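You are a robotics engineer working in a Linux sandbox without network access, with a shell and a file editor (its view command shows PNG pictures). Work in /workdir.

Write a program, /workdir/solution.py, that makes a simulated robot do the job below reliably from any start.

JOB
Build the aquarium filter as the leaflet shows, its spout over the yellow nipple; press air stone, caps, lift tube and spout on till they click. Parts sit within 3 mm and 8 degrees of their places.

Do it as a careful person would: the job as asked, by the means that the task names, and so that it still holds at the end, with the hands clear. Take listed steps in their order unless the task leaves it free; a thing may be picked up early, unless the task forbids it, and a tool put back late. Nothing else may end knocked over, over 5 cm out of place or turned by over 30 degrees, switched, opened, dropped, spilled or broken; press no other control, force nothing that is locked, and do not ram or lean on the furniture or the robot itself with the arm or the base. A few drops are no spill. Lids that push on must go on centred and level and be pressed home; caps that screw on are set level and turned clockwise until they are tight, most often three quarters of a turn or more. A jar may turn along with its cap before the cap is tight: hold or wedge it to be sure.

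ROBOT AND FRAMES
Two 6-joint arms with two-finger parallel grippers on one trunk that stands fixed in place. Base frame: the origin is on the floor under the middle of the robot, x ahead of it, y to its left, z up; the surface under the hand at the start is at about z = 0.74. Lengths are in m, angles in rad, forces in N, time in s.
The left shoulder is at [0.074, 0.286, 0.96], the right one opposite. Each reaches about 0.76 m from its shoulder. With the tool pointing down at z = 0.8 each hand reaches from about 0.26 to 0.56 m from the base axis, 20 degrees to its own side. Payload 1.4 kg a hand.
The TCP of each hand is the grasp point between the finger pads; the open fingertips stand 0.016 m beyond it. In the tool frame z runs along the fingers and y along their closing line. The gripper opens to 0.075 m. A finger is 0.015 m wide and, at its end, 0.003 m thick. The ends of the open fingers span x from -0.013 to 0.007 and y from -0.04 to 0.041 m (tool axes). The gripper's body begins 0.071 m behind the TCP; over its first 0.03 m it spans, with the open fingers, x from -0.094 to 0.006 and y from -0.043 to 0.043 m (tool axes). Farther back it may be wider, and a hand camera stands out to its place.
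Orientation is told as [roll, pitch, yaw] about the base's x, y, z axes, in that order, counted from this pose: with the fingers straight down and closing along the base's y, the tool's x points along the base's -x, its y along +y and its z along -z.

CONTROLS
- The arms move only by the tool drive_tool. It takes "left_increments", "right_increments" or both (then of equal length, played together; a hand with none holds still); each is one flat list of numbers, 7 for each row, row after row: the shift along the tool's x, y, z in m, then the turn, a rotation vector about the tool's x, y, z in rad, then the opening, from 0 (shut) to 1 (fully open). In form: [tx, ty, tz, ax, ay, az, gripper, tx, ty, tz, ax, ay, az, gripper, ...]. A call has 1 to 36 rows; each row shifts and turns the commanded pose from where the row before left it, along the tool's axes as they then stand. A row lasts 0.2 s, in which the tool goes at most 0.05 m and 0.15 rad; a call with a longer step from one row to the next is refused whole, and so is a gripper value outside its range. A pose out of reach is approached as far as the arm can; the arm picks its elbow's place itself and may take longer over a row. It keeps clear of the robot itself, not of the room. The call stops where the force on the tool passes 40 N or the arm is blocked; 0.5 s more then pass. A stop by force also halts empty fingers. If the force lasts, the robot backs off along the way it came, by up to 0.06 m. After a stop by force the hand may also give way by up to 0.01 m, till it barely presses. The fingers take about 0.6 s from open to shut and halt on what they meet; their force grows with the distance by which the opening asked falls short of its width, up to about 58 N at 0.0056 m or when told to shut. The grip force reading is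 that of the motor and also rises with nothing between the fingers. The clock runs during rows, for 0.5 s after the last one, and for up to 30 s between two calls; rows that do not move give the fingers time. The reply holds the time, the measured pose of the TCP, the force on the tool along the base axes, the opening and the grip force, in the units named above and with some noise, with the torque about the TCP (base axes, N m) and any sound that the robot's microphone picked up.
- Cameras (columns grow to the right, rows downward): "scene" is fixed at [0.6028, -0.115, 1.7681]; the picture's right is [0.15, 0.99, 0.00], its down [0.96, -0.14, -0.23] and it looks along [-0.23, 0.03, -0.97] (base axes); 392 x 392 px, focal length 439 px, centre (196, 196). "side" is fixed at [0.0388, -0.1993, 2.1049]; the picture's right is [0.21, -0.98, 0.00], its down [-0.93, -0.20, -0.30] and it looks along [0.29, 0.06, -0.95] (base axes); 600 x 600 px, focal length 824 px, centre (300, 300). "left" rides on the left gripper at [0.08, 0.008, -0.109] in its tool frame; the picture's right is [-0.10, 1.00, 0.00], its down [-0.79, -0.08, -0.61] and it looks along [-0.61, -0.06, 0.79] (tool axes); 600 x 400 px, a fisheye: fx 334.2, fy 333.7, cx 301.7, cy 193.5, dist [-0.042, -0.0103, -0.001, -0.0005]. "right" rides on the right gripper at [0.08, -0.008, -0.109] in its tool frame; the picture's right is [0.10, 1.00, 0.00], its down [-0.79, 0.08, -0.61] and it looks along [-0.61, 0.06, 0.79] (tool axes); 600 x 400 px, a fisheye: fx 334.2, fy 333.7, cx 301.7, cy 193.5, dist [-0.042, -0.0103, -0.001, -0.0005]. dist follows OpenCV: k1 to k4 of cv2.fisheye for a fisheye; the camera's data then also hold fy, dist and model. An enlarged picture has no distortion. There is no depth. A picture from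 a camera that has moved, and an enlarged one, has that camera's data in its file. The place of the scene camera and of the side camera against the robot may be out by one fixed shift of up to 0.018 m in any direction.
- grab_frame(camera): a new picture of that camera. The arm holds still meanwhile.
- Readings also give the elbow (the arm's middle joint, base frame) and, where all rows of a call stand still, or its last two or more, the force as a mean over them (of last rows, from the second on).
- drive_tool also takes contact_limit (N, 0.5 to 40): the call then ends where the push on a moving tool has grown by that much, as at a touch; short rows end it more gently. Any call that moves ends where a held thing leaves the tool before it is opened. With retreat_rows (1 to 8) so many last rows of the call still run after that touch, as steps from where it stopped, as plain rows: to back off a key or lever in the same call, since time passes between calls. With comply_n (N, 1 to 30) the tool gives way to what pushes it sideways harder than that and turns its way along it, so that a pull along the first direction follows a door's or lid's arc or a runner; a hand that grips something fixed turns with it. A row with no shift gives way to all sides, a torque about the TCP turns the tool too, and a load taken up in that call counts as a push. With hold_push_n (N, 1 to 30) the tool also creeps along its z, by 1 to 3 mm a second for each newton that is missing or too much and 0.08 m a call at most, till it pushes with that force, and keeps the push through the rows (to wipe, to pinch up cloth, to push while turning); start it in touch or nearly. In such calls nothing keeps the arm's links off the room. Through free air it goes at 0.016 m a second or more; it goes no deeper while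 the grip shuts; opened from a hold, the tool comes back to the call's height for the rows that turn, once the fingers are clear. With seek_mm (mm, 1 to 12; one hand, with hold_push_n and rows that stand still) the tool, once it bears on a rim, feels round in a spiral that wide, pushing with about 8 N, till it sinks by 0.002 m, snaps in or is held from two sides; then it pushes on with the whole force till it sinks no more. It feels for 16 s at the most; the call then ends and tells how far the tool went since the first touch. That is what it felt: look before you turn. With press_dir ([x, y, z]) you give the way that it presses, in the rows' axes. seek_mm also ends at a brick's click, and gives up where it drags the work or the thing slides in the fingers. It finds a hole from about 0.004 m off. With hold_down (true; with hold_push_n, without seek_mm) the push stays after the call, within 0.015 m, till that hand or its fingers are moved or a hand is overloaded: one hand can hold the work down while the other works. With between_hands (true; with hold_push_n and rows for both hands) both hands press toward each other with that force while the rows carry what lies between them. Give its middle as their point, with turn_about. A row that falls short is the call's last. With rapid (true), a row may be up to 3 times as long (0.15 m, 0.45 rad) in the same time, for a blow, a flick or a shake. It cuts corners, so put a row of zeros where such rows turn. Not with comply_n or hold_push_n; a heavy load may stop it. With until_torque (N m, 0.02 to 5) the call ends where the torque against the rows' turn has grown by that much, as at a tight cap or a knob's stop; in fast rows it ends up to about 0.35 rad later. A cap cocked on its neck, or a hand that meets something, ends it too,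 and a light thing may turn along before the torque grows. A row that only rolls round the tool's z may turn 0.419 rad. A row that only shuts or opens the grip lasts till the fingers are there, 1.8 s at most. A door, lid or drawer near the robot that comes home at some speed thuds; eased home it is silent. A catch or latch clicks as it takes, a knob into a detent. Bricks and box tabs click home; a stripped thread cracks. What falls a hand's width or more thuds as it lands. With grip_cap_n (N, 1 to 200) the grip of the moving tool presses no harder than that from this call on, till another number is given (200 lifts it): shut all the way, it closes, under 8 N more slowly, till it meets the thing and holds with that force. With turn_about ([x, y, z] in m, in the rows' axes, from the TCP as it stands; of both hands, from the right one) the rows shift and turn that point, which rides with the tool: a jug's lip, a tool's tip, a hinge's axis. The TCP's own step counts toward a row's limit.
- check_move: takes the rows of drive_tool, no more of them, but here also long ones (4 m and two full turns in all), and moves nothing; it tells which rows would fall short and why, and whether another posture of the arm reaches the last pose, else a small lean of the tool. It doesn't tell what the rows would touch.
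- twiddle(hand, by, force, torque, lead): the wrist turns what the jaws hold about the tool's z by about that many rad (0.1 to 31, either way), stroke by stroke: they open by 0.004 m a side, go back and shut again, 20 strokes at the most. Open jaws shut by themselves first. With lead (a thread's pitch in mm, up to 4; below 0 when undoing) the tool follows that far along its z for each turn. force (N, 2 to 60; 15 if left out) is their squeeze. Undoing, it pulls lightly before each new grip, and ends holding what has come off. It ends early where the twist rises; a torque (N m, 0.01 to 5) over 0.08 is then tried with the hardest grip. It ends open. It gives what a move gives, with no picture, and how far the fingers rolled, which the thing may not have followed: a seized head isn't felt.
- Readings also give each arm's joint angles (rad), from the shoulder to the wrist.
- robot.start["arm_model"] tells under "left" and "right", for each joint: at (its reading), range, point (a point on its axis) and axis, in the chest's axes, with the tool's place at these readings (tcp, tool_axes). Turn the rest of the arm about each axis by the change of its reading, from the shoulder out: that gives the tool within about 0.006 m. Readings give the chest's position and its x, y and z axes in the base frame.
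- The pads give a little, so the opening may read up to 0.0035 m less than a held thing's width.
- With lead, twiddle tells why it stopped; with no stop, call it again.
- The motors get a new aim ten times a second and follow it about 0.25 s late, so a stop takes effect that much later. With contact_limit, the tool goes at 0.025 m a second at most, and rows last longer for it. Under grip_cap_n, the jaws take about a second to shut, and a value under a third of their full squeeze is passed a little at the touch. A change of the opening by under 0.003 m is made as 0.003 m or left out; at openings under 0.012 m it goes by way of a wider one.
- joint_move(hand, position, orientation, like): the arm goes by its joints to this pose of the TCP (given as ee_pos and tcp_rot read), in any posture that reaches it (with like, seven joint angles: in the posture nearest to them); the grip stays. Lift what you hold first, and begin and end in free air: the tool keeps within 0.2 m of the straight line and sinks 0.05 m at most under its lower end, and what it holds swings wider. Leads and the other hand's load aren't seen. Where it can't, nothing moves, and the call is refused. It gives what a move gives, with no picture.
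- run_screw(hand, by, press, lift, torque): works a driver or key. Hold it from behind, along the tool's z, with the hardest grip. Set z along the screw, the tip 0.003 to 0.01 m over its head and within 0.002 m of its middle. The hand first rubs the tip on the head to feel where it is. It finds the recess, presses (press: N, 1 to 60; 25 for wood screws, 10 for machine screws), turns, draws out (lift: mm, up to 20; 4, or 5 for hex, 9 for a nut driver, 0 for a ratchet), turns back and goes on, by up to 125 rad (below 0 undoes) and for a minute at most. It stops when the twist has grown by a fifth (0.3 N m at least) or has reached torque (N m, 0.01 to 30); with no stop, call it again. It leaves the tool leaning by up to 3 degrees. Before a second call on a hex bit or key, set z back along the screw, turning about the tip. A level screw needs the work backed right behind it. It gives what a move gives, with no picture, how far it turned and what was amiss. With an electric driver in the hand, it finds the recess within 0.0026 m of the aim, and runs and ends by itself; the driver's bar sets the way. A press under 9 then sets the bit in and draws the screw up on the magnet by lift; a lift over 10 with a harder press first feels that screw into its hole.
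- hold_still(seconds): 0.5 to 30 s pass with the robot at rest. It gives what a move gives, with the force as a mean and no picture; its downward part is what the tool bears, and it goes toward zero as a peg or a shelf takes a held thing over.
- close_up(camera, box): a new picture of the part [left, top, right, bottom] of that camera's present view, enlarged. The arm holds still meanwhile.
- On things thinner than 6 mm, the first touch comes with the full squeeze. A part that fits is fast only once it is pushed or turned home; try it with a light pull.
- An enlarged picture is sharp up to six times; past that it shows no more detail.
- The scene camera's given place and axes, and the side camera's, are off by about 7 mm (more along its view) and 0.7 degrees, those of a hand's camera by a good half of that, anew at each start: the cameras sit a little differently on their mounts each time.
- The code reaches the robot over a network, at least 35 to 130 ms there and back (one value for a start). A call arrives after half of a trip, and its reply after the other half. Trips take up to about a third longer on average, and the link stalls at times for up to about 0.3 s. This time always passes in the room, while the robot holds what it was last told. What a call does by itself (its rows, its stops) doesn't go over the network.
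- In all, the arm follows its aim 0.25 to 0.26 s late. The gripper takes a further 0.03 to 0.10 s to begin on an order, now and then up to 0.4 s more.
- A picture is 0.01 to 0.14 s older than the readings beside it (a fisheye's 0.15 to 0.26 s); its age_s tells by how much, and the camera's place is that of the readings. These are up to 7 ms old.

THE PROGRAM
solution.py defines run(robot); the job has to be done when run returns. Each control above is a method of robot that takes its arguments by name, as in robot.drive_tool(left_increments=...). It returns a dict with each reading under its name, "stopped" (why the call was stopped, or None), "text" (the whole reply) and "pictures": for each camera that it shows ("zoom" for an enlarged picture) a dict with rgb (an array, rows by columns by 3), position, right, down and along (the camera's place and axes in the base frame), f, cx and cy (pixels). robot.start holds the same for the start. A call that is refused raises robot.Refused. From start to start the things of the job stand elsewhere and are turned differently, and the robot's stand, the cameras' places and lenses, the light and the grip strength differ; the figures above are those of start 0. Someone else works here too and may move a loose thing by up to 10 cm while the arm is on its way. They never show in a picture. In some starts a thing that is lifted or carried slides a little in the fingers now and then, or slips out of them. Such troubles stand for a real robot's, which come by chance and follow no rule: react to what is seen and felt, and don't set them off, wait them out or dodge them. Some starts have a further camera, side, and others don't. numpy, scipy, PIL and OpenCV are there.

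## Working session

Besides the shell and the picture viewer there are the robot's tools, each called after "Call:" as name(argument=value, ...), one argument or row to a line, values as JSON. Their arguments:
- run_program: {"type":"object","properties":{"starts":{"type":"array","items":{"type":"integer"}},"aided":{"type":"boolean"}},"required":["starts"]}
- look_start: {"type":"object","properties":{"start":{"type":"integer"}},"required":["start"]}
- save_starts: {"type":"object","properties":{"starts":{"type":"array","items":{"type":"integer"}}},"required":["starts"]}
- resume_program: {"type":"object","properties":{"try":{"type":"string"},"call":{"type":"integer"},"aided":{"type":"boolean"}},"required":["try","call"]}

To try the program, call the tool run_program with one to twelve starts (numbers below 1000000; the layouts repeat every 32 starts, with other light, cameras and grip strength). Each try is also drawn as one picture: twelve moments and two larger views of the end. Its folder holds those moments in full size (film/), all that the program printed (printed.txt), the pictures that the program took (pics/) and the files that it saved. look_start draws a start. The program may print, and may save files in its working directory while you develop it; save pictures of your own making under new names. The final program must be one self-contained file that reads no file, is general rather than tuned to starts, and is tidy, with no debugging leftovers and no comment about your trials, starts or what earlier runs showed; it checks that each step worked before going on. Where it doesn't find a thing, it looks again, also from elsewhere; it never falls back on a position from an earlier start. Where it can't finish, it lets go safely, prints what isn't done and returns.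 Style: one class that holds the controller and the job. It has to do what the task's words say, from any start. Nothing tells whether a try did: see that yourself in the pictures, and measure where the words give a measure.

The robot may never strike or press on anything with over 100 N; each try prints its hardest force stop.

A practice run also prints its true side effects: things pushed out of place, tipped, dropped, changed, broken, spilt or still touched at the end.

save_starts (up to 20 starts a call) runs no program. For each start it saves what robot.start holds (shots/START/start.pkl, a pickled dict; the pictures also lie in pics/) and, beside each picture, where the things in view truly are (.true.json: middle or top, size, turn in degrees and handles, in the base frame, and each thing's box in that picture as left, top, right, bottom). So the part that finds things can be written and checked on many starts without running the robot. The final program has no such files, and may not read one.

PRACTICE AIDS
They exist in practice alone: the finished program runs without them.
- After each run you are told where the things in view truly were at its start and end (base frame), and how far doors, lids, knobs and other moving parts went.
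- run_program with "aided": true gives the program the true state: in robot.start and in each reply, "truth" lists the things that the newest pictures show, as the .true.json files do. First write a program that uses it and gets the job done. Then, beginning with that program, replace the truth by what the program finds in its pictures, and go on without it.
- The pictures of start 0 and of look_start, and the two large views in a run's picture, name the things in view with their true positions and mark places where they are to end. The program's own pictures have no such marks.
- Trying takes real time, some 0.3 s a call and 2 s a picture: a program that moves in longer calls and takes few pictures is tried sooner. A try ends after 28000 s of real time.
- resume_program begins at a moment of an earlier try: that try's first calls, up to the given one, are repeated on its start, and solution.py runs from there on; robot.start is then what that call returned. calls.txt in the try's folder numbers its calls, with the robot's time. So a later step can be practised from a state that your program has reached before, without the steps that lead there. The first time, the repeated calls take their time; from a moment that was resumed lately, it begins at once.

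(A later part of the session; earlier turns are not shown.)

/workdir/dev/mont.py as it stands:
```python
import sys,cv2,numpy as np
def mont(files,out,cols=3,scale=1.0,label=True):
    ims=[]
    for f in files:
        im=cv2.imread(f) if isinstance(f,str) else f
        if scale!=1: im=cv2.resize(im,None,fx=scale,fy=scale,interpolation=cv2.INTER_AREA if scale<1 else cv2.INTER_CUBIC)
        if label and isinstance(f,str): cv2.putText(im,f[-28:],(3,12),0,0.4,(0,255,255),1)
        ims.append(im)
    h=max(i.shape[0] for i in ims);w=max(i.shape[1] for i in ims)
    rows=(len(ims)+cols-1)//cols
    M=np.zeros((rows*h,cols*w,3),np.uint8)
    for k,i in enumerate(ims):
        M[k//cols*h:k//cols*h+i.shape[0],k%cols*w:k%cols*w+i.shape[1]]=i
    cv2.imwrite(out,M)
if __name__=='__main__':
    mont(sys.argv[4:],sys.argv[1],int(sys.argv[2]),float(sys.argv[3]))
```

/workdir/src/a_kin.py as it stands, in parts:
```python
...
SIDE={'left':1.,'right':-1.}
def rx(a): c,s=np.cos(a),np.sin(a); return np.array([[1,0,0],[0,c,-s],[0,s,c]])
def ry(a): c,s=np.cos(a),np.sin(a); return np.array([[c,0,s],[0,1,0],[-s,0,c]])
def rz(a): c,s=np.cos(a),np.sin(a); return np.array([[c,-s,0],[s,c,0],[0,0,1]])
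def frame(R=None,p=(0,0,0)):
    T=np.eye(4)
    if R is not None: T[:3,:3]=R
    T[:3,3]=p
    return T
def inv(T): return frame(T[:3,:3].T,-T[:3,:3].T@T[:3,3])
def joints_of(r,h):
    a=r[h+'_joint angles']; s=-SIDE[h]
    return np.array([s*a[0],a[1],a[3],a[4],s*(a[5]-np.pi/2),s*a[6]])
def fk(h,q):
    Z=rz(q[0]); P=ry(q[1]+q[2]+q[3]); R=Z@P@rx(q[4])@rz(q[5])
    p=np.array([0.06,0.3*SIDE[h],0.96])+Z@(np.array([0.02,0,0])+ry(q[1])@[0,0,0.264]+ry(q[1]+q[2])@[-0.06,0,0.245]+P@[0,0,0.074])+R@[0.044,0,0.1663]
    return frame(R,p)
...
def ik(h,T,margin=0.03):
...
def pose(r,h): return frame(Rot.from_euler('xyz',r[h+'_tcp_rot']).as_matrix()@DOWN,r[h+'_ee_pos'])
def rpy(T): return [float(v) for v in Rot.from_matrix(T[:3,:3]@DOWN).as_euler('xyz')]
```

View /tmp/m1.png

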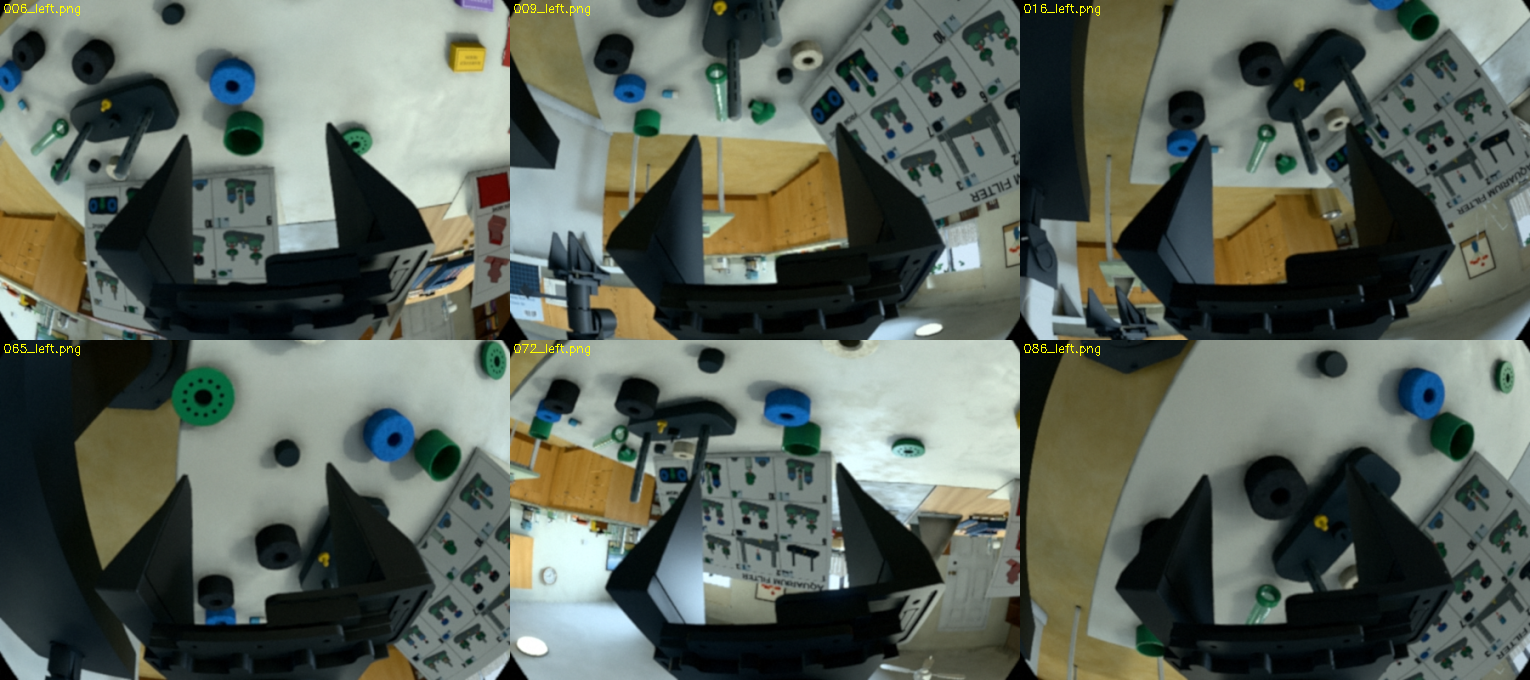

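```bash
cd /workdir; cat > dev/kin1.py <<'E'
exec(open('src/a_kin.py').read())
np.set_printoptions(precision=4,suppress=True,linewidth=190)
st,log=pickle.load(open('runs/005_start0/log.pkl','rb'))
for h,T,r,pic in log[::5]:
    q=joints_of(r,h);F=fk(h,q);M=pose(r,h)
    C=frame(np.c_[pic['right'],pic['down'],pic['along']],pic['position'])
    X=inv(M)@C
    print(h[0],(F[:3,3]-M[:3,3])*1e3,(q-ik(h,T))*1e3//1,X[:3,3],Rot.from_matrix(X[:3,:3]).as_rotvec())
E
python3 dev/kin1.py
```

```text
l [ 0.0339  0.1076 -0.0165] [  1. -12.  11.  -4.   6.   3.] [ 0.0815  0.0089 -0.1096] [-0.4974 -0.5493  1.6044]
l [-0.1745 -0.0036 -0.2907] [ -4. -11.  10.   1.  -8.   5.] [ 0.0811  0.009  -0.109 ] [-0.4985 -0.5496  1.6039]
l [ 0.3723 -0.056   0.3051] [  3. -21.  21.   2.   6.   1.] [ 0.0811  0.0087 -0.1091] [-0.4982 -0.5498  1.6042]
l [0.2054 0.1509 0.0429] [-1. -8.  6. -2. -7. -4.] [ 0.0812  0.0091 -0.1092] [-0.4969 -0.548   1.6045]
l [-0.0798  0.048  -0.5287] [  1. -12.   8.  -2.  -9.  -5.] [ 0.0815  0.0087 -0.109 ] [-0.4987 -0.5465  1.6034]
l [ 0.2264 -0.1782  0.0504] [ -4.  11.  -9.  -9. -10.  -5.] [ 0.0811  0.0091 -0.1088] [-0.4952 -0.548   1.6049]
r [ 0.0076  0.0601 -0.3287] [  4. -20.  -4.  -4.  -8.  -6.] [ 0.0797 -0.0081 -0.1084] [-0.5358 -0.4844  1.4166]
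r [ 0.159  -0.2818  0.0269] [-6. -8.  9.  5. -9. -8.] [ 0.0798 -0.0084 -0.1086] [-0.5342 -0.4863  1.4168]
r [ 0.0084  0.3228 -0.1489] [ 4.  7. -2.  3. 11.  9.] [ 0.0798 -0.0081 -0.1083] [-0.5331 -0.4882  1.4159]
r [-0.2851 -0.0774 -0.1394] [ -3.  -7.   6.  -2. -11.  -8.] [ 0.0794 -0.0084 -0.1084] [-0.5337 -0.4841  1.4172]
r [-0.1026 -0.347   0.0171] [ -6. -15.  14. -10. -11.  -9.] [ 0.0797 -0.0078 -0.1084] [-0.5319 -0.4859  1.4178]
```

```bash
cd /workdir; cat > dev/geo.py <<'E'
exec(open('/workdir/src/a_kin.py').read())
from types import SimpleNamespace as NS
from scipy.ndimage import gaussian_filter1d
np.set_printoptions(precision=4,suppress=True,linewidth=190)
def piece(prof,colour,T=None,core=(0,0)):
    return NS(prof=np.array(prof,float)*1e-3,colour=colour,T=np.eye(4) if T is None else T,core=np.array(core)*1e-3)
def ringp(r,h,c,hole=9): return [(hole,0),(r-c,0),(r,c),(r,h-c),(r-c,h),(hole,h)]
POST=[(0,0),(8,0),(8,112),(5,117),(0,117)]
SH={
'cup':[piece([(9,0),(28,0),(28,36),(25,36),(25,4),(9,4)],'green')],
'ring':[piece(ringp(23,25,2),'cream')],
'lid':[piece([(9,0),(24,0),(24,6),(28,6),(28,13),(27,14),(9,14)],'green')],
'black':[piece(ringp(28,35,2),'black')],
'blue':[piece(ringp(28,25,2),'blue')],
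'cap':[piece([(8.3,0),(13.5,0),(13.5,13),(11,17),(0,17),(0,13),(8.3,13)],'black')],
'stone':[piece([(2.5,0),(6.5,0),(6.5,12),(2.5,12)],'white'),piece([(0,12),(7,12),(7,27),(5,29),(0,29)],'sky')],
'tube':[piece([(11.5,0),(17,0),(17,12),(11.5,12)],'green'),piece([(11.5,12),(13,12),(13,145),(11.5,145)],'clear')],
'spout':[piece([(13.3,0),(16.5,0),(16.5,34),(11,42),(0,42),(0,14),(13.3,14)],'green'),piece([(7.5,10),(10,10),(10,35.5),(7.5,35.5)],'green',frame(rx(np.pi/2),(0,0,0.023)))],
'base':[piece([(0,0),(25,0),(25,20),(23,22),(0,22)],'black',None,(70,15)),
        piece(POST,'grey',frame(None,(0.055,0,0.022))),piece(POST,'grey',frame(None,(-0.055,0,0.022))),
        piece([(0,22),(11,22),(11,33),(9.5,35),(2.3,35),(2.3,45),(1.3,46),(0,46)],'black'),
        piece([(0,22),(7,22),(7,26),(2.8,26),(2.8,38),(1.8,39),(0,39)],'yellow',frame(None,(0,-0.028,0)))]}
NAMES={'green media cup':'cup','ceramic filter ring':'ring','green cup lid':'lid','coarse black sponge':'black','fine blue sponge':'blue','black end cap':'cap','blue air stone':'stone','clear lift tube':'tube','green outlet spout':'spout','weighted filter base':'base'}
def app(T,P): return P@T[:3,:3].T+T[:3,3]
def twist(x): return frame(Rot.from_rotvec(x[3:]).as_matrix(),x[:3])
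def mkview(p):
    R=np.c_[p['right'],p['down'],p['along']];U,_,V=np.linalg.svd(R)
    return NS(rgb=p['rgb'].astype(np.float32),T=frame(U@V,p['position']),f=np.array([p['f'],p.get('fy',p['f'])]),c=np.array([p['cx'],p['cy']])-0.5,dist=p.get('dist'))
def proj(v,P):
    if v.dist is None: return P[...,:2]/np.maximum(P[...,2:],1e-3)*v.f+v.c
    r=np.hypot(P[...,0],P[...,1])+1e-12;t=np.arctan2(r,P[...,2]);t=np.minimum(t,1.5);t2=t*t;k=v.dist
    d=t*(1+t2*(k[0]+t2*(k[1]+t2*(k[2]+t2*k[3]))))
    return P[...,:2]*(d/r)[...,None]*v.f+v.c
def blocked(pc,P,c):
    """segments P->c (piece frame) hit the piece"""
    D=c-P
    if pc.core.any():
        hi=np.r_[pc.core+pc.prof[:,0].max()*0.85,pc.prof[:,1].max()-0.001];lo=np.r_[-hi[:2],0]
        a=(lo-P)/D;b=(hi-P)/D
        return np.maximum(np.minimum(a,b).max(1),0)<np.maximum(a,b).min(1)
    A=pc.prof;B=np.roll(A,-1,0);dr,dz=(B-A).T;dz=np.where(abs(dz)<1e-6,1e-6,dz)
    Dz=np.where(abs(D[:,2:])<1e-7,1e-7,D[:,2:])
    t0=(A[:,1]-P[:,2:])/Dz;t1=dz/Dz
    x0=P[:,:1]+t0*D[:,:1];y0=P[:,1:2]+t0*D[:,1:2];x1=t1*D[:,:1];y1=t1*D[:,1:2]
    a=x1*x1+y1*y1-dr*dr+1e-18;b=x0*x1+y0*y1-A[:,0]*dr;cc=x0*x0+y0*y0-A[:,0]**2
    disc=b*b-a*cc;root=np.sqrt(np.maximum(disc,0));hit=False
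    for s in((-b-root)/a,(-b+root)/a):
        t=t0+s*t1;hit=hit|((disc>0)&(s>=0)&(s<=1)&(t>0)&(t<1))
    return hit.any(1)
def contour(shape,cam,step):
    """rows: P(3) T(3) N(3) sil piece vi frac u(2)"""
    out=[]
    for k,pc in enumerate(shape):
        c=app(inv(pc.T),cam);A=pc.prof;B=np.roll(A,-1,0);E=B-A;n=np.c_[E[:,1],-E[:,0]]/np.linalg.norm(E,axis=1)[:,None]
        rows=[]
        def add(o,u,r,z,T,nn,sil,i,fr):
            m=len(z)
            if m: rows.append(np.c_[o+r[:,None]*u,z,T,nn[0]*u,np.full(m,nn[1]),sil,np.full(m,k),np.full(m,i),fr,u])
        for i,(r,z) in enumerate(A):
            if r>0:
                m=int(np.clip(2*np.pi*r/step,8,120));ph=(np.arange(m)+.5)*2*np.pi/m;u=np.c_[np.cos(ph),np.sin(ph)];o=np.sign(u)*pc.core
                if pc.core.any():
                    for ax in(0,1):
                        s=np.linspace(-1,1,int(np.clip(2*pc.core[1-ax]/step,2,60)))
                        for sg in(1,-1):
                            uu=np.zeros((len(s),2));uu[:,ax]=sg;oo=uu*pc.core;oo[:,1-ax]=s*pc.core[1-ax];u=np.r_[u,uu];o=np.r_[o,oo]
                rad=((c[:2]-o)*u).sum(1)-r
                f0=n[i-1,0]*rad+n[i-1,1]*(c[2]-z)>0;f1=n[i,0]*rad+n[i,1]*(c[2]-z)>0
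                convex=E[i-1,0]*E[i,1]-E[i-1,1]*E[i,0]>0
                keep=(f0|f1) if convex else (f0&f1)
                u=u[keep];m=len(u);nn=n[i-1]+n[i]
                add(o[keep],u,np.full(m,r),np.full(m,z),np.c_[-u[:,1],u[:,0],np.zeros(m)],nn/np.linalg.norm(nn),(f0!=f1)[keep],i,np.zeros(m))
            if n[i,0]>0.1 and not pc.core.any():
                co=(r-n[i,1]/n[i,0]*(c[2]-z))/np.hypot(c[0],c[1])
                m=int(min(np.linalg.norm(E[i])/step+0.6,50))
                if abs(co)<1 and m:
                    fr=(np.arange(m)+.5)/m
                    for sg in(1,-1):
                        ph=np.arctan2(c[1],c[0])+sg*np.arccos(co);u=np.tile([np.cos(ph),np.sin(ph)],(m,1))
                        add(0,u,r+fr*E[i,0],z+fr*E[i,1],np.c_[-n[i,1]*u,np.full(m,n[i,0])],n[i],np.ones(m),i,fr)
        X=np.concatenate(rows);X[:,:3]=app(pc.T,X[:,:3]);X[:,3:6]=X[:,3:6]@pc.T[:3,:3].T;X[:,6:9]=X[:,6:9]@pc.T[:3,:3].T;out.append(X)
    X=np.concatenate(out);P=X[:,:3]+2e-4*X[:,6:9];hid=np.zeros(len(X),bool)
    for k,pc in enumerate(shape):
        Ti=inv(pc.T);h=blocked(pc,app(Ti,P),app(Ti,cam))
        if pc.core.any(): h&=X[:,10]!=k
        hid|=h
    return X[~hid]
def lines(v,M,X):
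    P=app(M,X[:,:3]);uv=proj(v,P);t=proj(v,P+1e-4*X[:,3:6]@M[:3,:3].T)-uv;o=proj(v,P+1e-4*X[:,6:9]@M[:3,:3].T)-uv
    n=np.c_[t[:,1],-t[:,0]];n/=np.linalg.norm(n,axis=1)[:,None]+1e-12;n*=np.where((n*o).sum(1)<0,-1,1)[:,None]
    return uv,n
def profiles(img,uv,n,L):
    d=np.arange(-L,L+1.);t=np.c_[n[:,1],-n[:,0]];acc=0
    for s in(-1.2,0,1.2):
        g=(uv[:,None]+d[None,:,None]*n[:,None]+s*t[:,None]).astype(np.float32)
        acc=acc+cv2.remap(img,g[...,0],g[...,1],cv2.INTER_LINEAR,borderMode=cv2.BORDER_REPLICATE)
    return d,acc/3
def peaks(v,uv,n,L,sig=1.0):
    d,pr=profiles(v.rgb,uv,n,L+1)
    g=np.linalg.norm(gaussian_filter1d(pr,sig,axis=1,order=1,mode='nearest'),axis=2)
    a,b,c=g[:,:-2],g[:,1:-1],g[:,2:];pk=(b>a)&(b>=c)
    return d[1:-1]+np.where(pk,0.5*(a-c)/(a-2*b+c-1e-9),0),np.where(pk,b,0)
def draw(v,items,scale=1):
    im=cv2.resize(v.rgb[...,::-1].astype(np.uint8),None,fx=scale,fy=scale,interpolation=cv2.INTER_CUBIC)
    for kind,M in items:
        cam=inv(M)[:3,3];X=contour(SH[kind],cam,np.linalg.norm(cam)/v.f[0]*6/scale);uv,n=lines(v,M,X)
        for p,s in zip((uv+.5)*scale-.5,X[:,9]):
            if abs(p).max()<5000: cv2.circle(im,(int(round(p[0])),int(round(p[1]))),1,(0,0,255) if s else (0,255,255),-1)
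    return im
def truth_pose(t,alt=0):
    kind=NAMES[t['name']];y=np.radians(t['yaw']);tl=np.radians(t['tilt'])
    R=rz(y)@[ry(tl),ry(-tl),rx(tl),rx(-tl)][alt]
    mid=np.array([0,-0.0095 if kind=='spout' else 0,t['size'][2]/2])
    T=frame(R,np.array(t['centre'])-R@mid)
    if t['tilt']==0: T[2,3]=0.74
    return kind,T
E
cat > dev/dims.py <<'E'
exec(open('/workdir/dev/geo.py').read())
from mont import mont
def fit(v,kind,T,prior,sched=(40,20,10,5,3,2,1.5,1.5)):
    T0=T.copy();mid=np.array([0,0,max(p.prof[:,1].max() for p in SH[kind])/2]);tot=np.zeros(6)
    for s in sched:
      for it in range(3):
        M=inv(v.T)@T;cam=inv(M)[:3,3];X=contour(SH[kind],cam,np.linalg.norm(cam)/v.f[0]*5);uv,n=lines(v,M,X)
        d,g=peaks(v,uv,n,int(2*s+2),1.3);w=(g*g/(g*g+25))**2*np.exp(-d*d/2/s/s);k=w.argmax(1);i=np.arange(len(k));d=d[i,k];w=w[i,k]*np.where(X[:,9]>0,1,.4)
        W=app(T,X[:,:3]);c=app(T,mid);J=[]
        for e in np.eye(6)*1e-5: J.append(((proj(v,app(inv(v.T),W+e[:3]+np.cross(e[3:],W-c)))-uv)*n).sum(1)/1e-5)
        J=np.array(J).T;H=J.T@(J*w[:,None])/s/s+np.diag(1/prior**2);x=np.linalg.solve(H,J.T@(w*d)/s/s-tot/prior**2);tot+=x
        T=frame(None,c)@twist(x)@frame(None,-c)@T
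    return T,w.mean()
if __name__=='__main__':
  res=[]
  for s in(21,3,29):
    Z=pickle.load(open(f'runs/003_start{s}/zooms.pkl','rb'))
    for t,z in Z:
        if t is None: continue
        v=mkview(z);best=None
        g=np.linalg.norm(np.stack([cv2.Sobel(cv2.GaussianBlur(v.rgb,(0,0),2),-1,a,1-a) for a in(0,1)],-1),axis=(2,3));g=cv2.GaussianBlur(np.minimum(g,40),(0,0),2)
        for alt in range(4 if t['tilt'] else 1):
            kind,T=truth_pose(t,alt)
            M=inv(v.T)@T;X=contour(SH[kind],inv(M)[:3,3],0.002);uv=np.round(proj(v,app(M,X[:,:3]))).astype(int)
            gp=np.pad(g,400);sc=sum(gp[y+300:y+501,x+300:x+501] for x,y in uv);k=np.unravel_index(sc.argmax(),sc.shape)
            T[:3,3]+=v.T[:3,:2]@(np.array(k[::-1])-100)*M[2,3]/v.f[0]
            a=0.2 if t['tilt'] else 0.004
            T,q=fit(v,kind,T,np.array([.004]*3+[a,a,max(a,.02)]),(12,8,5,3,2,1.5,1.5))
            if best is None or q>best[0]: best=(q,T,alt)
        q,T,alt=best
        print(s,kind,'%.2f'%q,alt,(T[:3,3]-truth_pose(t,alt)[1][:3,3])*1e3//1,t['yaw'],T[:3,:3].T.round(2).tolist() if t['tilt'] else '')
        res.append((s,kind,z,T,truth_pose(t,alt)[1]))
  pickle.dump(res,open('/tmp/dims.pkl','wb'))
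E
cd /workdir; PYTHONPATH=dev python3 dev/dims.py
```

```text
Traceback (most recent call last):
  File "/workdir/dev/dims.py", line 1, in <module>
    exec(open('/workdir/dev/geo.py').read())
    ~~~~^^^^^^^^^^^^^^^^^^^^^^^^^^^^^^^^^^^^
  File "<string>", line 1, in <module>
  File "<string>", line 1, in <module>
ModuleNotFoundError: No module named 'cv2'
```

```bash
cd /workdir; python3 dev/dims.py
```

```text
21 cup 0.48 0 [-11.  23.  12.] 170.0 
21 ring 0.12 0 [-18.  11.   1.] -18.0 
21 lid 0.42 0 [-12.  18.  17.] 158.0 
21 black 0.08 0 [37.  5. 14.] 108.0 
21 blue 0.08 0 [  5. -24. -15.] -167.0 
21 cup 0.48 0 [-8. 19. 12.] 99.0 
21 ring 0.37 0 [-14.  18.  18.] -3.0 
21 lid 0.39 0 [-11.  18.  17.] -141.0 
21 black 0.51 0 [-10.  18.  15.] -114.0 
21 blue 0.47 0 [-11.  19.  16.] -118.0 
21 cap 0.55 0 [-10.  28.   9.] -9.0 
21 cap 0.36 0 [-6. 22. -3.] 163.0 
21 stone 0.49 1 [-12.  18.  16.] -130.0 [[-0.0, -0.0, 1.0], [0.78, -0.62, -0.0], [0.62, 0.78, 0.0]]
21 tube 0.55 0 [-9. 25.  9.] -123.0 [[0.02, 0.04, -1.0], [0.84, -0.54, 0.0], [-0.54, -0.84, -0.05]]
21 spout 0.52 2 [-10.  11.   4.] 87.0 [[0.04, 0.96, 0.27], [0.01, -0.27, 0.96], [1.0, -0.04, -0.02]]
21 base 0.29 0 [-12.  21.  16.] -90.0 
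3 cup 0.52 0 [  7. -20.  12.] -93.0 
3 ring 0.07 0 [-2. -4.  5.] 92.0 
3 lid 0.16 0 [  7. -18.   7.] -38.0 
3 black 0.46 0 [  6. -14.  19.] 4.0 
3 blue 0.08 0 [ 1. -6.  3.] 44.0 
3 cup 0.65 0 [ 10. -21.  17.] 138.0 
3 ring 0.30 0 [  6. -14.  20.] 172.0 
3 lid 0.37 0 [  8. -20.  18.] -4.0 
3 black 0.48 0 [  7. -15.  19.] 132.0 
3 blue 0.47 0 [  6. -13.  20.] 102.0 
3 cap 0.11 0 [ 4. -8. 11.] -7.0 
3 cap 0.14 0 [ -6. -20.  21.] 119.0 
3 stone 0.51 1 [  6. -10.  22.] 141.0 [[-0.0, 0.0, 1.0], [-0.64, -0.77, 0.0], [0.77, -0.64, 0.0]]
3 tube 0.65 0 [ 11. -19.  11.] -86.0 [[-0.0, 0.02, -1.0], [1.0, 0.07, -0.0], [0.07, -1.0, -0.02]]
3 spout 0.35 2 [  6. -10.  20.] 115.0 [[-0.37, 0.93, -0.05], [0.05, 0.07, 1.0], [0.93, 0.37, -0.08]]
3 base 0.37 0 [  8. -19.  15.] -90.0 
29 cup 0.50 0 [ 6.  8. 14.] 64.0 
29 ring 0.37 0 [ 7. 10. 14.] -146.0 
29 lid 0.13 0 [-6. -3.  0.] -167.0 
29 black 0.08 0 [12. 12. -1.] -163.0 
29 blue 0.52 0 [ 7.  9. 14.] 139.0 
29 cup 0.09 0 [10. 19. -2.] 133.0 
29 ring 0.45 0 [ 6.  8. 15.] -162.0 
29 lid 0.34 0 [ 8.  5. 10.] -32.0 
29 black 0.13 0 [-11.  27. -10.] -34.0 
29 blue 0.55 0 [ 6.  7. 13.] -43.0 
29 cap 0.51 0 [ 7.  8. -5.] -53.0 
29 cap 0.29 0 [12.  5.  1.] 47.0 
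29 stone 0.34 0 [9. 8. 4.] -175.0 [[0.16, 0.01, -0.99], [0.06, -1.0, 0.0], [-0.99, -0.06, -0.16]]
29 tube 0.33 1 [-19.  54. -22.] 89.0 [[0.0, 0.13, 0.99], [-1.0, 0.05, -0.0], [-0.05, -0.99, 0.13]]
29 spout 0.54 2 [ 8. -2.  4.] 103.0 [[-0.22, 0.97, 0.0], [-0.01, -0.0, 1.0], [0.97, 0.22, 0.01]]
29 base 0.27 0 [10.  9.  4.] -90.0 
```

```bash
cd /workdir; cat > dev/dims2.py <<'E'
exec(open('/workdir/dev/dims.py').read().split("if __name__")[0])
res=pickle.load(open('/tmp/dims.pkl','rb'))
sh={21:(-12,18.5,16.5),3:(6,-13,20),29:(7,8,14)}
out=[]
for s,kind,z,T,T0 in res:
    v=mkview(z)
    if s==29 and kind in('tube','stone'): continue
    if kind not in('stone','tube','spout'):
        T=T0.copy();T[:3,3]+=np.array(sh[s])*1e-3
        T,q=fit(v,kind,T,np.array([.0003]*3+[.002,.002,.01]),(8,5,3,2,1.5,1.5))
        if q<0.25: continue
    out.append((s,kind,z,T))
pickle.dump(out,open('/tmp/dims2.pkl','wb'))
def crop(v,kind,T,sc,size=400,at=None):
    M=inv(v.T)@T;im=draw(v,[(kind,M)],sc);c=proj(v,app(M,np.array([0,0,max(p.prof[:,1].max() for p in SH[kind])/2]) if at is None else np.array(at)))*sc
    return cv2.getRectSubPix(im,(size,size),tuple(map(float,c)))
ims=[]
for s,kind,z,T in out:
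    if s==3 and kind=='base':
        ims+=[crop(mkview(z),kind,T,.9),crop(mkview(z),kind,T,3,at=(0,-.012,.03)),crop(mkview(z),kind,T,4,at=(-.055,0,.125)),crop(mkview(z),kind,T,2,at=(-.08,0,.02))]
seen=set()
for s,kind,z,T in out:
    if s in(3,21) and kind!='base' and (s,kind) not in seen and (s==3 or kind in('cup','spout','stone')):
        seen.add((s,kind));ims.append(crop(mkview(z),kind,T,{'stone':3,'cap':2.2,'tube':3,'spout':1.6}.get(kind,1.3),at=(0,0,.008) if kind=='tube' else None))
mont(ims,'/tmp/m1.png',4)
E
python3 dev/dims2.py
```

```text
(no output)
```

View /tmp/m1.png

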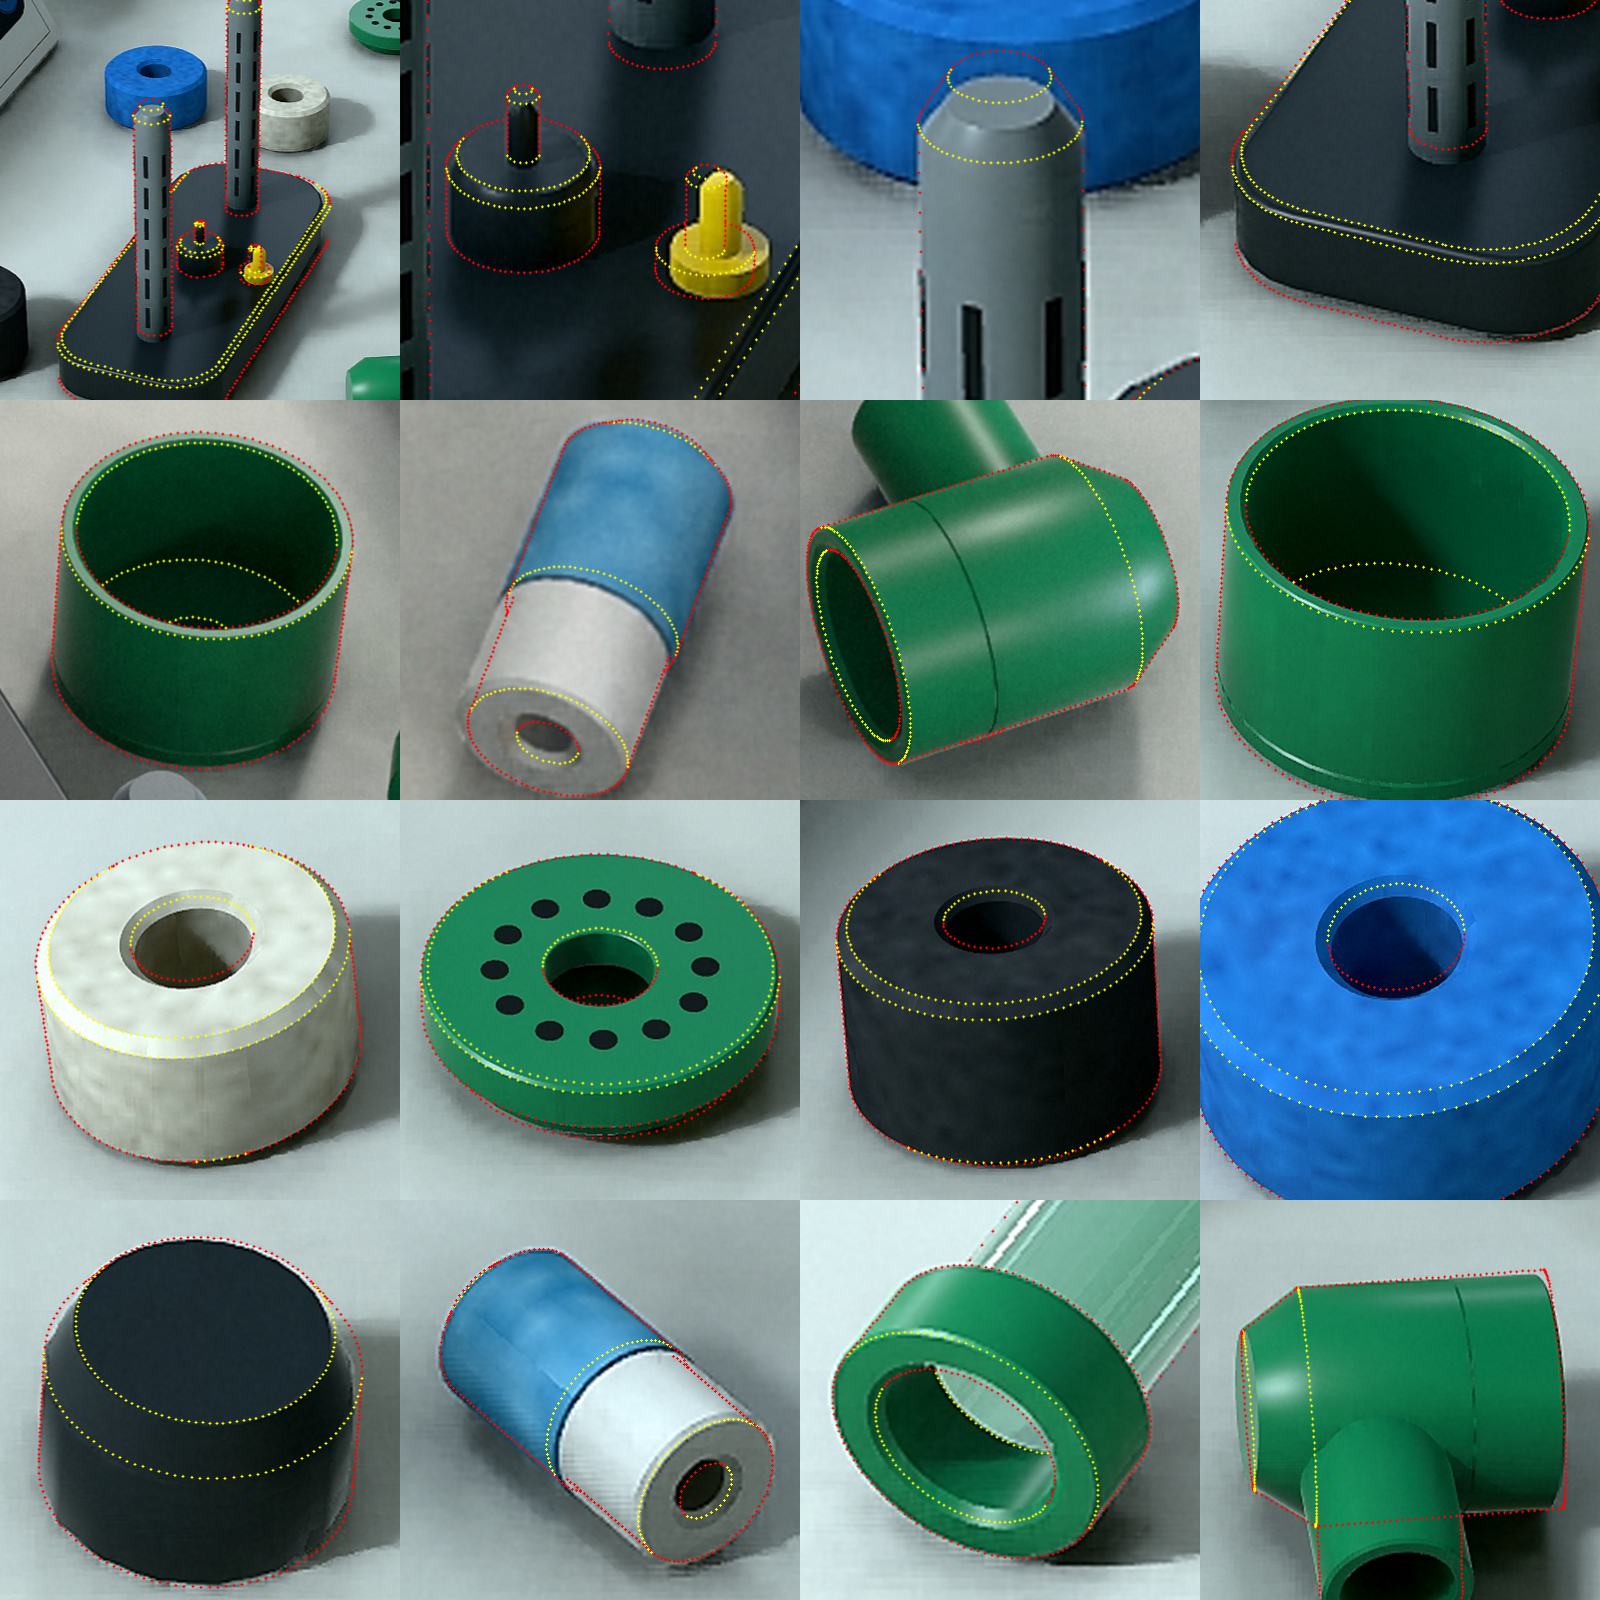

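```bash
cd /workdir; cat > src/exp2.py <<'E'
def run(robot):
    s=robot.start; p=s['pictures']['side']; C=np.array(p['position'])
    def jm(h,T):
        try: return robot.joint_move(hand=h,position=[float(v) for v in T[:3,3]],orientation=rpy(T))
        except robot.Refused as e: pass
    def zoom(P,h):
        d=np.array(P)-C; z=d@p['along']; uv=np.array([p['cx']+p['f']*(d@p['right'])/z,p['cy']+p['f']*(d@p['down'])/z])
        uv=np.clip(uv,h,600-h)
        return robot.close_up(camera='side',box=[int(uv[0]-h),int(uv[1]-h),int(uv[0]+h),int(uv[1]+h)])['pictures']['zoom']
    park={h:fk(h,np.array([SIDE[h]*0.3,-0.9,2.3,1.3,0,0])) for h in SIDE}
    for h in SIDE: jm(h,park[h])
    out=[]; truth={(t['name'],tuple(t['centre'])):t for t in s['truth']}
    for t in truth.values():
        if 'soap' in t['name'] or 'seed' in t['name']: continue
        out.append((t,zoom(t['centre'],50 if max(t['size'])<0.1 else 90)))
        if 'base' in t['name']:
            for d in([0,0,-0.03],[0,0.055,0.03],[0,-0.055,0.03]): out.append((t,zoom(np.array(t['centre'])+d,55)))
    pickle.dump(out,open('zooms.pkl','wb'))
    rng=np.random.default_rng(0); g=[]
    h='left' if C[1]>0 else 'right'
    if C[1]>0: return
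    for ax,sg in((0,1),(0,-1),(1,1),(1,-1),(2,1)):
        best=None
        for i in range(20000):
            q=np.array([rng.uniform(-0.3,0.9),rng.uniform(-0.3,1),rng.uniform(.8,2.3),rng.uniform(-1.4,1.4),rng.uniform(-1.4,1.4),rng.uniform(-1.9,1.9)]); T=fk(h,q)
            if not(0.95<T[2,3]<1.15 and 0.25<T[0,3]<0.5): continue
            d=C-T[:3,3]; d/=np.linalg.norm(d)
            if -d@p['along']<0.96: continue
            sc=sg*d@T[:3,ax]
            if best is None or sc>best[0]: best=(sc,T)
        if best is None or jm(h,best[1]) is None: continue
        for o in(1,0):
            r=robot.drive_tool(**{h+'_increments':[0,0,0,0,0,0,o]*2}); T=pose(r,h)
            g.append((ax,sg,o,T,r,zoom(T[:3,3]+T[:3,:3]@[-0.02,0,-0.06],170)))
    pickle.dump(g,open('grip.pkl','wb'))
E
cat src/a_kin.py src/exp2.py > solution.py
```

```text
(no output)
```

Call:
run_program(
  starts=[16,27,23,11],
  aided=true,
)

```text
start 16: the program ran to its end; ended at 31 s after 42 calls; force stops 0; side effects: none; picture: runs/006_start16/film.png
truly, at the start (base frame, m): green media cup middle [0.435, 0.187, 0.758], turned 77.0 degrees; ceramic filter ring middle [0.35, 0.186, 0.752], turned 100.0 degrees; green cup lid middle [0.548, 0.28, 0.747], turned 129.0 degrees; coarse black sponge middle [0.641, -0.076, 0.757], turned -117.0 degrees; fine blue sponge middle [0.37, 0.286, 0.752], turned -59.0 degrees; green media cup middle [0.567, -0.26, 0.758], turned 175.0 degrees; ceramic filter ring middle [0.356, -0.065, 0.752], turned 152.0 degrees; green cup lid middle [0.345, -0.292, 0.747], turned -63.0 degrees; coarse black sponge middle [0.542, -0.16, 0.757], turned -178.0 degrees; fine blue sponge middle [0.453, -0.305, 0.752], turned -110.0 degrees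; black end cap middle [0.348, 0.036, 0.748], turned 143.0 degrees; black end cap middle [0.478, -0.227, 0.748], turned 44.0 degrees; blue air stone middle [0.351, -0.147, 0.747], turned 158.0 degrees; clear lift tube middle [0.566, 0.149, 0.755], turned -38.0 degrees; green outlet spout middle [0.419, 0.046, 0.755], turned 55.0 degrees; weighted filter base middle [0.53, -0.01, 0.81], turned -90.0 degrees
truly, at the end (base frame, m): green media cup middle [0.435, 0.187, 0.758], turned 77.0 degrees; ceramic filter ring middle [0.35, 0.186, 0.752], turned 100.0 degrees; green cup lid middle [0.548, 0.28, 0.747], turned 129.0 degrees; coarse black sponge middle [0.641, -0.076, 0.757], turned -117.0 degrees; fine blue sponge middle [0.37, 0.286, 0.752], turned -59.0 degrees; green media cup middle [0.567, -0.26, 0.758], turned 175.0 degrees; ceramic filter ring middle [0.356, -0.065, 0.752], turned 152.0 degrees; green cup lid middle [0.345, -0.292, 0.747], turned -63.0 degrees; coarse black sponge middle [0.542, -0.16, 0.757], turned -178.0 degrees; fine blue sponge middle [0.453, -0.305, 0.752], turned -110.0 degrees; black end cap middle [0.348, 0.036, 0.748], turned 143.0 degrees; black end cap middle [0.478, -0.227, 0.748], turned 44.0 degrees; blue air stone middle [0.351, -0.147, 0.747], turned 158.0 degrees; clear lift tube middle [0.566, 0.149, 0.755], turned -38.0 degrees; green outlet spout middle [0.419, 0.046, 0.755], turned 55.0 degrees; weighted filter base middle [0.53, -0.01, 0.81], turned -90.0 degrees

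start 27: the program ran to its end; ended at 32 s after 46 calls; force stops 0; side effects: none; picture: runs/006_start27/film.png
truly, at the start (base frame, m): green media cup middle [0.355, 0.031, 0.758], turned 113.0 degrees; ceramic filter ring middle [0.632, 0.052, 0.752], turned 40.0 degrees; green cup lid middle [0.373, 0.163, 0.747], turned 48.0 degrees; coarse black sponge middle [0.551, 0.177, 0.757], turned 162.0 degrees; fine blue sponge middle [0.756, 0.216, 0.752], turned -152.0 degrees; green media cup middle [0.41, -0.377, 0.758], turned 64.0 degrees; ceramic filter ring middle [0.344, -0.094, 0.752], turned 76.0 degrees; green cup lid middle [0.526, -0.312, 0.747], turned 16.0 degrees; coarse black sponge middle [0.645, -0.333, 0.757], turned 1.0 degrees; fine blue sponge middle [0.469, -0.218, 0.752], turned -109.0 degrees; black end cap middle [0.442, -0.059, 0.748], turned 150.0 degrees; black end cap middle [0.369, -0.268, 0.748], turned 166.0 degrees; blue air stone middle [0.614, 0.273, 0.747], turned 145.0 degrees; clear lift tube middle [0.442, 0.019, 0.755], turned 17.0 degrees; green outlet spout middle [0.631, -0.034, 0.761], turned -19.0 degrees; weighted filter base middle [0.53, -0.06, 0.81], turned -90.0 degrees
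truly, at the end (base frame, m): green media cup middle [0.355, 0.031, 0.758], turned 113.0 degrees; ceramic filter ring middle [0.632, 0.052, 0.752], turned 40.0 degrees; green cup lid middle [0.373, 0.163, 0.747], turned 48.0 degrees; coarse black sponge middle [0.551, 0.177, 0.757], turned 162.0 degrees; fine blue sponge middle [0.756, 0.216, 0.752], turned -152.0 degrees; green media cup middle [0.41, -0.377, 0.758], turned 64.0 degrees; ceramic filter ring middle [0.344, -0.094, 0.752], turned 76.0 degrees; green cup lid middle [0.526, -0.312, 0.747], turned 16.0 degrees; coarse black sponge middle [0.645, -0.333, 0.757], turned 1.0 degrees; fine blue sponge middle [0.469, -0.218, 0.752], turned -109.0 degrees; black end cap middle [0.442, -0.059, 0.748], turned 150.0 degrees; black end cap middle [0.369, -0.268, 0.748], turned 166.0 degrees; blue air stone middle [0.614, 0.273, 0.747], turned 145.0 degrees; clear lift tube middle [0.442, 0.019, 0.755], turned 17.0 degrees; green outlet spout middle [0.631, -0.034, 0.761], turned -19.0 degrees; lavender soap middle [0.4, 0.455, 0.75], turned -86.0 degrees

start 23: the program ran to its end; ended at 4 s after 21 calls; force stops 0; side effects: none; picture: runs/006_start23/film.png
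truly, at the start (base frame, m): green media cup middle [0.395, 0.244, 0.758], turned -8.0 degrees; ceramic filter ring middle [0.339, 0.046, 0.752], turned 105.0 degrees; green cup lid middle [0.51, 0.35, 0.747], turned 137.0 degrees; coarse black sponge middle [0.61, 0.27, 0.757], turned 84.0 degrees; fine blue sponge middle [0.584, 0.081, 0.752], turned -174.0 degrees; green media cup middle [0.609, -0.322, 0.758], turned 10.0 degrees; ceramic filter ring middle [0.511, -0.283, 0.752], turned -170.0 degrees; green cup lid middle [0.416, -0.187, 0.747], turned -108.0 degrees; coarse black sponge middle [0.312, -0.278, 0.757], turned -129.0 degrees; fine blue sponge middle [0.591, -0.127, 0.752], turned -87.0 degrees; black end cap middle [0.306, 0.132, 0.748], turned 118.0 degrees; black end cap middle [0.491, -0.189, 0.748], turned -170.0 degrees; blue air stone middle [0.378, 0.137, 0.747], turned -176.0 degrees; clear lift tube middle [0.458, 0.127, 0.755], turned 50.0 degrees; green outlet spout middle [0.357, -0.029, 0.755], turned 57.0 degrees; weighted filter base middle [0.48, -0.01, 0.81], turned -90.0 degrees
truly, at the end (base frame, m): green media cup middle [0.395, 0.244, 0.758], turned -8.0 degrees; ceramic filter ring middle [0.339, 0.046, 0.752], turned 105.0 degrees; green cup lid middle [0.51, 0.35, 0.747], turned 137.0 degrees; coarse black sponge middle [0.61, 0.27, 0.757], turned 84.0 degrees; fine blue sponge middle [0.584, 0.081, 0.752], turned -174.0 degrees; green media cup middle [0.609, -0.322, 0.758], turned 10.0 degrees; ceramic filter ring middle [0.511, -0.283, 0.752], turned -170.0 degrees; green cup lid middle [0.416, -0.187, 0.747], turned -108.0 degrees; coarse black sponge middle [0.312, -0.278, 0.757], turned -129.0 degrees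; fine blue sponge middle [0.591, -0.127, 0.752], turned -87.0 degrees; black end cap middle [0.306, 0.132, 0.748], turned 118.0 degrees; black end cap middle [0.491, -0.189, 0.748], turned -170.0 degrees; blue air stone middle [0.378, 0.137, 0.747], turned -176.0 degrees; clear lift tube middle [0.458, 0.127, 0.755], turned 50.0 degrees; green outlet spout middle [0.357, -0.029, 0.755], turned 57.0 degrees; lavender soap middle [0.35, 0.505, 0.75], turned -86.0 degrees

start 11: the program ran to its end; ended at 6 s after 21 calls; force stops 0; side effects: none; picture: runs/006_start11/film.png
truly, at the start (base frame, m): green media cup middle [0.439, 0.152, 0.758], turned -143.0 degrees; ceramic filter ring middle [0.502, 0.311, 0.752], turned -68.0 degrees; green cup lid middle [0.35, 0.042, 0.747], turned -93.0 degrees; coarse black sponge middle [0.562, 0.231, 0.757], turned -108.0 degrees; fine blue sponge middle [0.335, 0.128, 0.752], turned -77.0 degrees; green media cup middle [0.345, -0.275, 0.758], turned 165.0 degrees; ceramic filter ring middle [0.652, -0.266, 0.752], turned 162.0 degrees; green cup lid middle [0.382, -0.15, 0.747], turned 96.0 degrees; coarse black sponge middle [0.433, -0.238, 0.757], turned -1.0 degrees; fine blue sponge middle [0.582, 0.077, 0.752], turned 108.0 degrees; black end cap middle [0.297, 0.26, 0.748], turned 133.0 degrees; black end cap middle [0.55, -0.229, 0.748], turned -103.0 degrees; blue air stone middle [0.381, 0.23, 0.747], turned 86.0 degrees; clear lift tube middle [0.354, -0.046, 0.755], turned 32.0 degrees; green outlet spout middle [0.553, -0.162, 0.755], turned -16.0 degrees; weighted filter base middle [0.48, -0.01, 0.81], turned -90.0 degrees
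truly, at the end (base frame, m): green media cup middle [0.439, 0.152, 0.758], turned -143.0 degrees; ceramic filter ring middle [0.502, 0.311, 0.752], turned -68.0 degrees; green cup lid middle [0.35, 0.042, 0.747], turned -93.0 degrees; coarse black sponge middle [0.562, 0.231, 0.757], turned -108.0 degrees; fine blue sponge middle [0.335, 0.128, 0.752], turned -77.0 degrees; green media cup middle [0.345, -0.275, 0.758], turned 165.0 degrees; ceramic filter ring middle [0.652, -0.266, 0.752], turned 162.0 degrees; green cup lid middle [0.382, -0.15, 0.747], turned 96.0 degrees; coarse black sponge middle [0.433, -0.238, 0.757], turned -1.0 degrees; fine blue sponge middle [0.582, 0.077, 0.752], turned 108.0 degrees; black end cap middle [0.297, 0.26, 0.748], turned 133.0 degrees; black end cap middle [0.55, -0.229, 0.748], turned -103.0 degrees; blue air stone middle [0.381, 0.23, 0.747], turned 86.0 degrees; clear lift tube middle [0.354, -0.046, 0.755], turned 32.0 degrees; green outlet spout middle [0.553, -0.162, 0.755], turned -16.0 degrees; lavender soap middle [0.35, 0.505, 0.75], turned -86.0 degrees
```

```bash
cd /workdir; cat > dev/grip1.py <<'E'
exec(open('/workdir/dev/geo.py').read())
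from mont import mont
ims=[]
for s in(16,27):
  for ax,sg,o,T,r,z in pickle.load(open(f'runs/006_start{s}/grip.pkl','rb')):
    v=mkview(z);M=inv(v.T)@T;im=z['rgb'][...,::-1].copy();im=(255*(im/255.)**0.6).astype(np.uint8)
    c=inv(M)[:3,3];print(s,ax,sg,o,c.round(2),r['right_gripper_width'])
    p0=proj(v,M[:3,3])
    for k,col in enumerate([(0,0,255),(0,255,0),(255,0,0)]):
        cv2.line(im,tuple(map(int,p0)),tuple(map(int,proj(v,M[:3,3]+0.02*M[:3,k]))),col,1)
    if s==16 or ax==1 and o: ims.append(im[75:525,75:525])
mont(ims,'/tmp/m1.png',4)
E
python3 dev/grip1.py
```

```text
16 0 1 1 [ 0.45 -0.02  0.03] 0.075
16 0 1 0 [ 0.46 -0.01  0.03] 0.0
16 0 -1 1 [-0.49  0.03 -0.02] 0.0749
16 0 -1 0 [-0.49  0.03 -0.03] 0.0
16 1 1 1 [0.05 0.58 0.07] 0.075
16 1 1 0 [0.06 0.58 0.07] 0.0
16 1 -1 1 [ 0.02 -0.66  0.01] 0.0749
16 1 -1 0 [ 0.02 -0.66  0.01] 0.0
27 0 1 1 [ 0.65  0.01 -0.02] 0.0749
27 0 1 0 [ 0.65  0.02 -0.02] 0.0
27 0 -1 1 [-0.51  0.02 -0.02] 0.0745
27 0 -1 0 [-0.51  0.02 -0.02] 0.0
27 1 1 1 [0.14 0.62 0.2 ] 0.0749
27 1 1 0 [0.13 0.62 0.2 ] 0.0
27 1 -1 1 [ 0.   -0.71  0.02] 0.0749
27 1 -1 0 [ 0.   -0.71  0.02] 0.0
27 2 1 1 [-0.4   0.05  0.22] 0.0749
27 2 1 0 [-0.4   0.05  0.22] 0.0
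```

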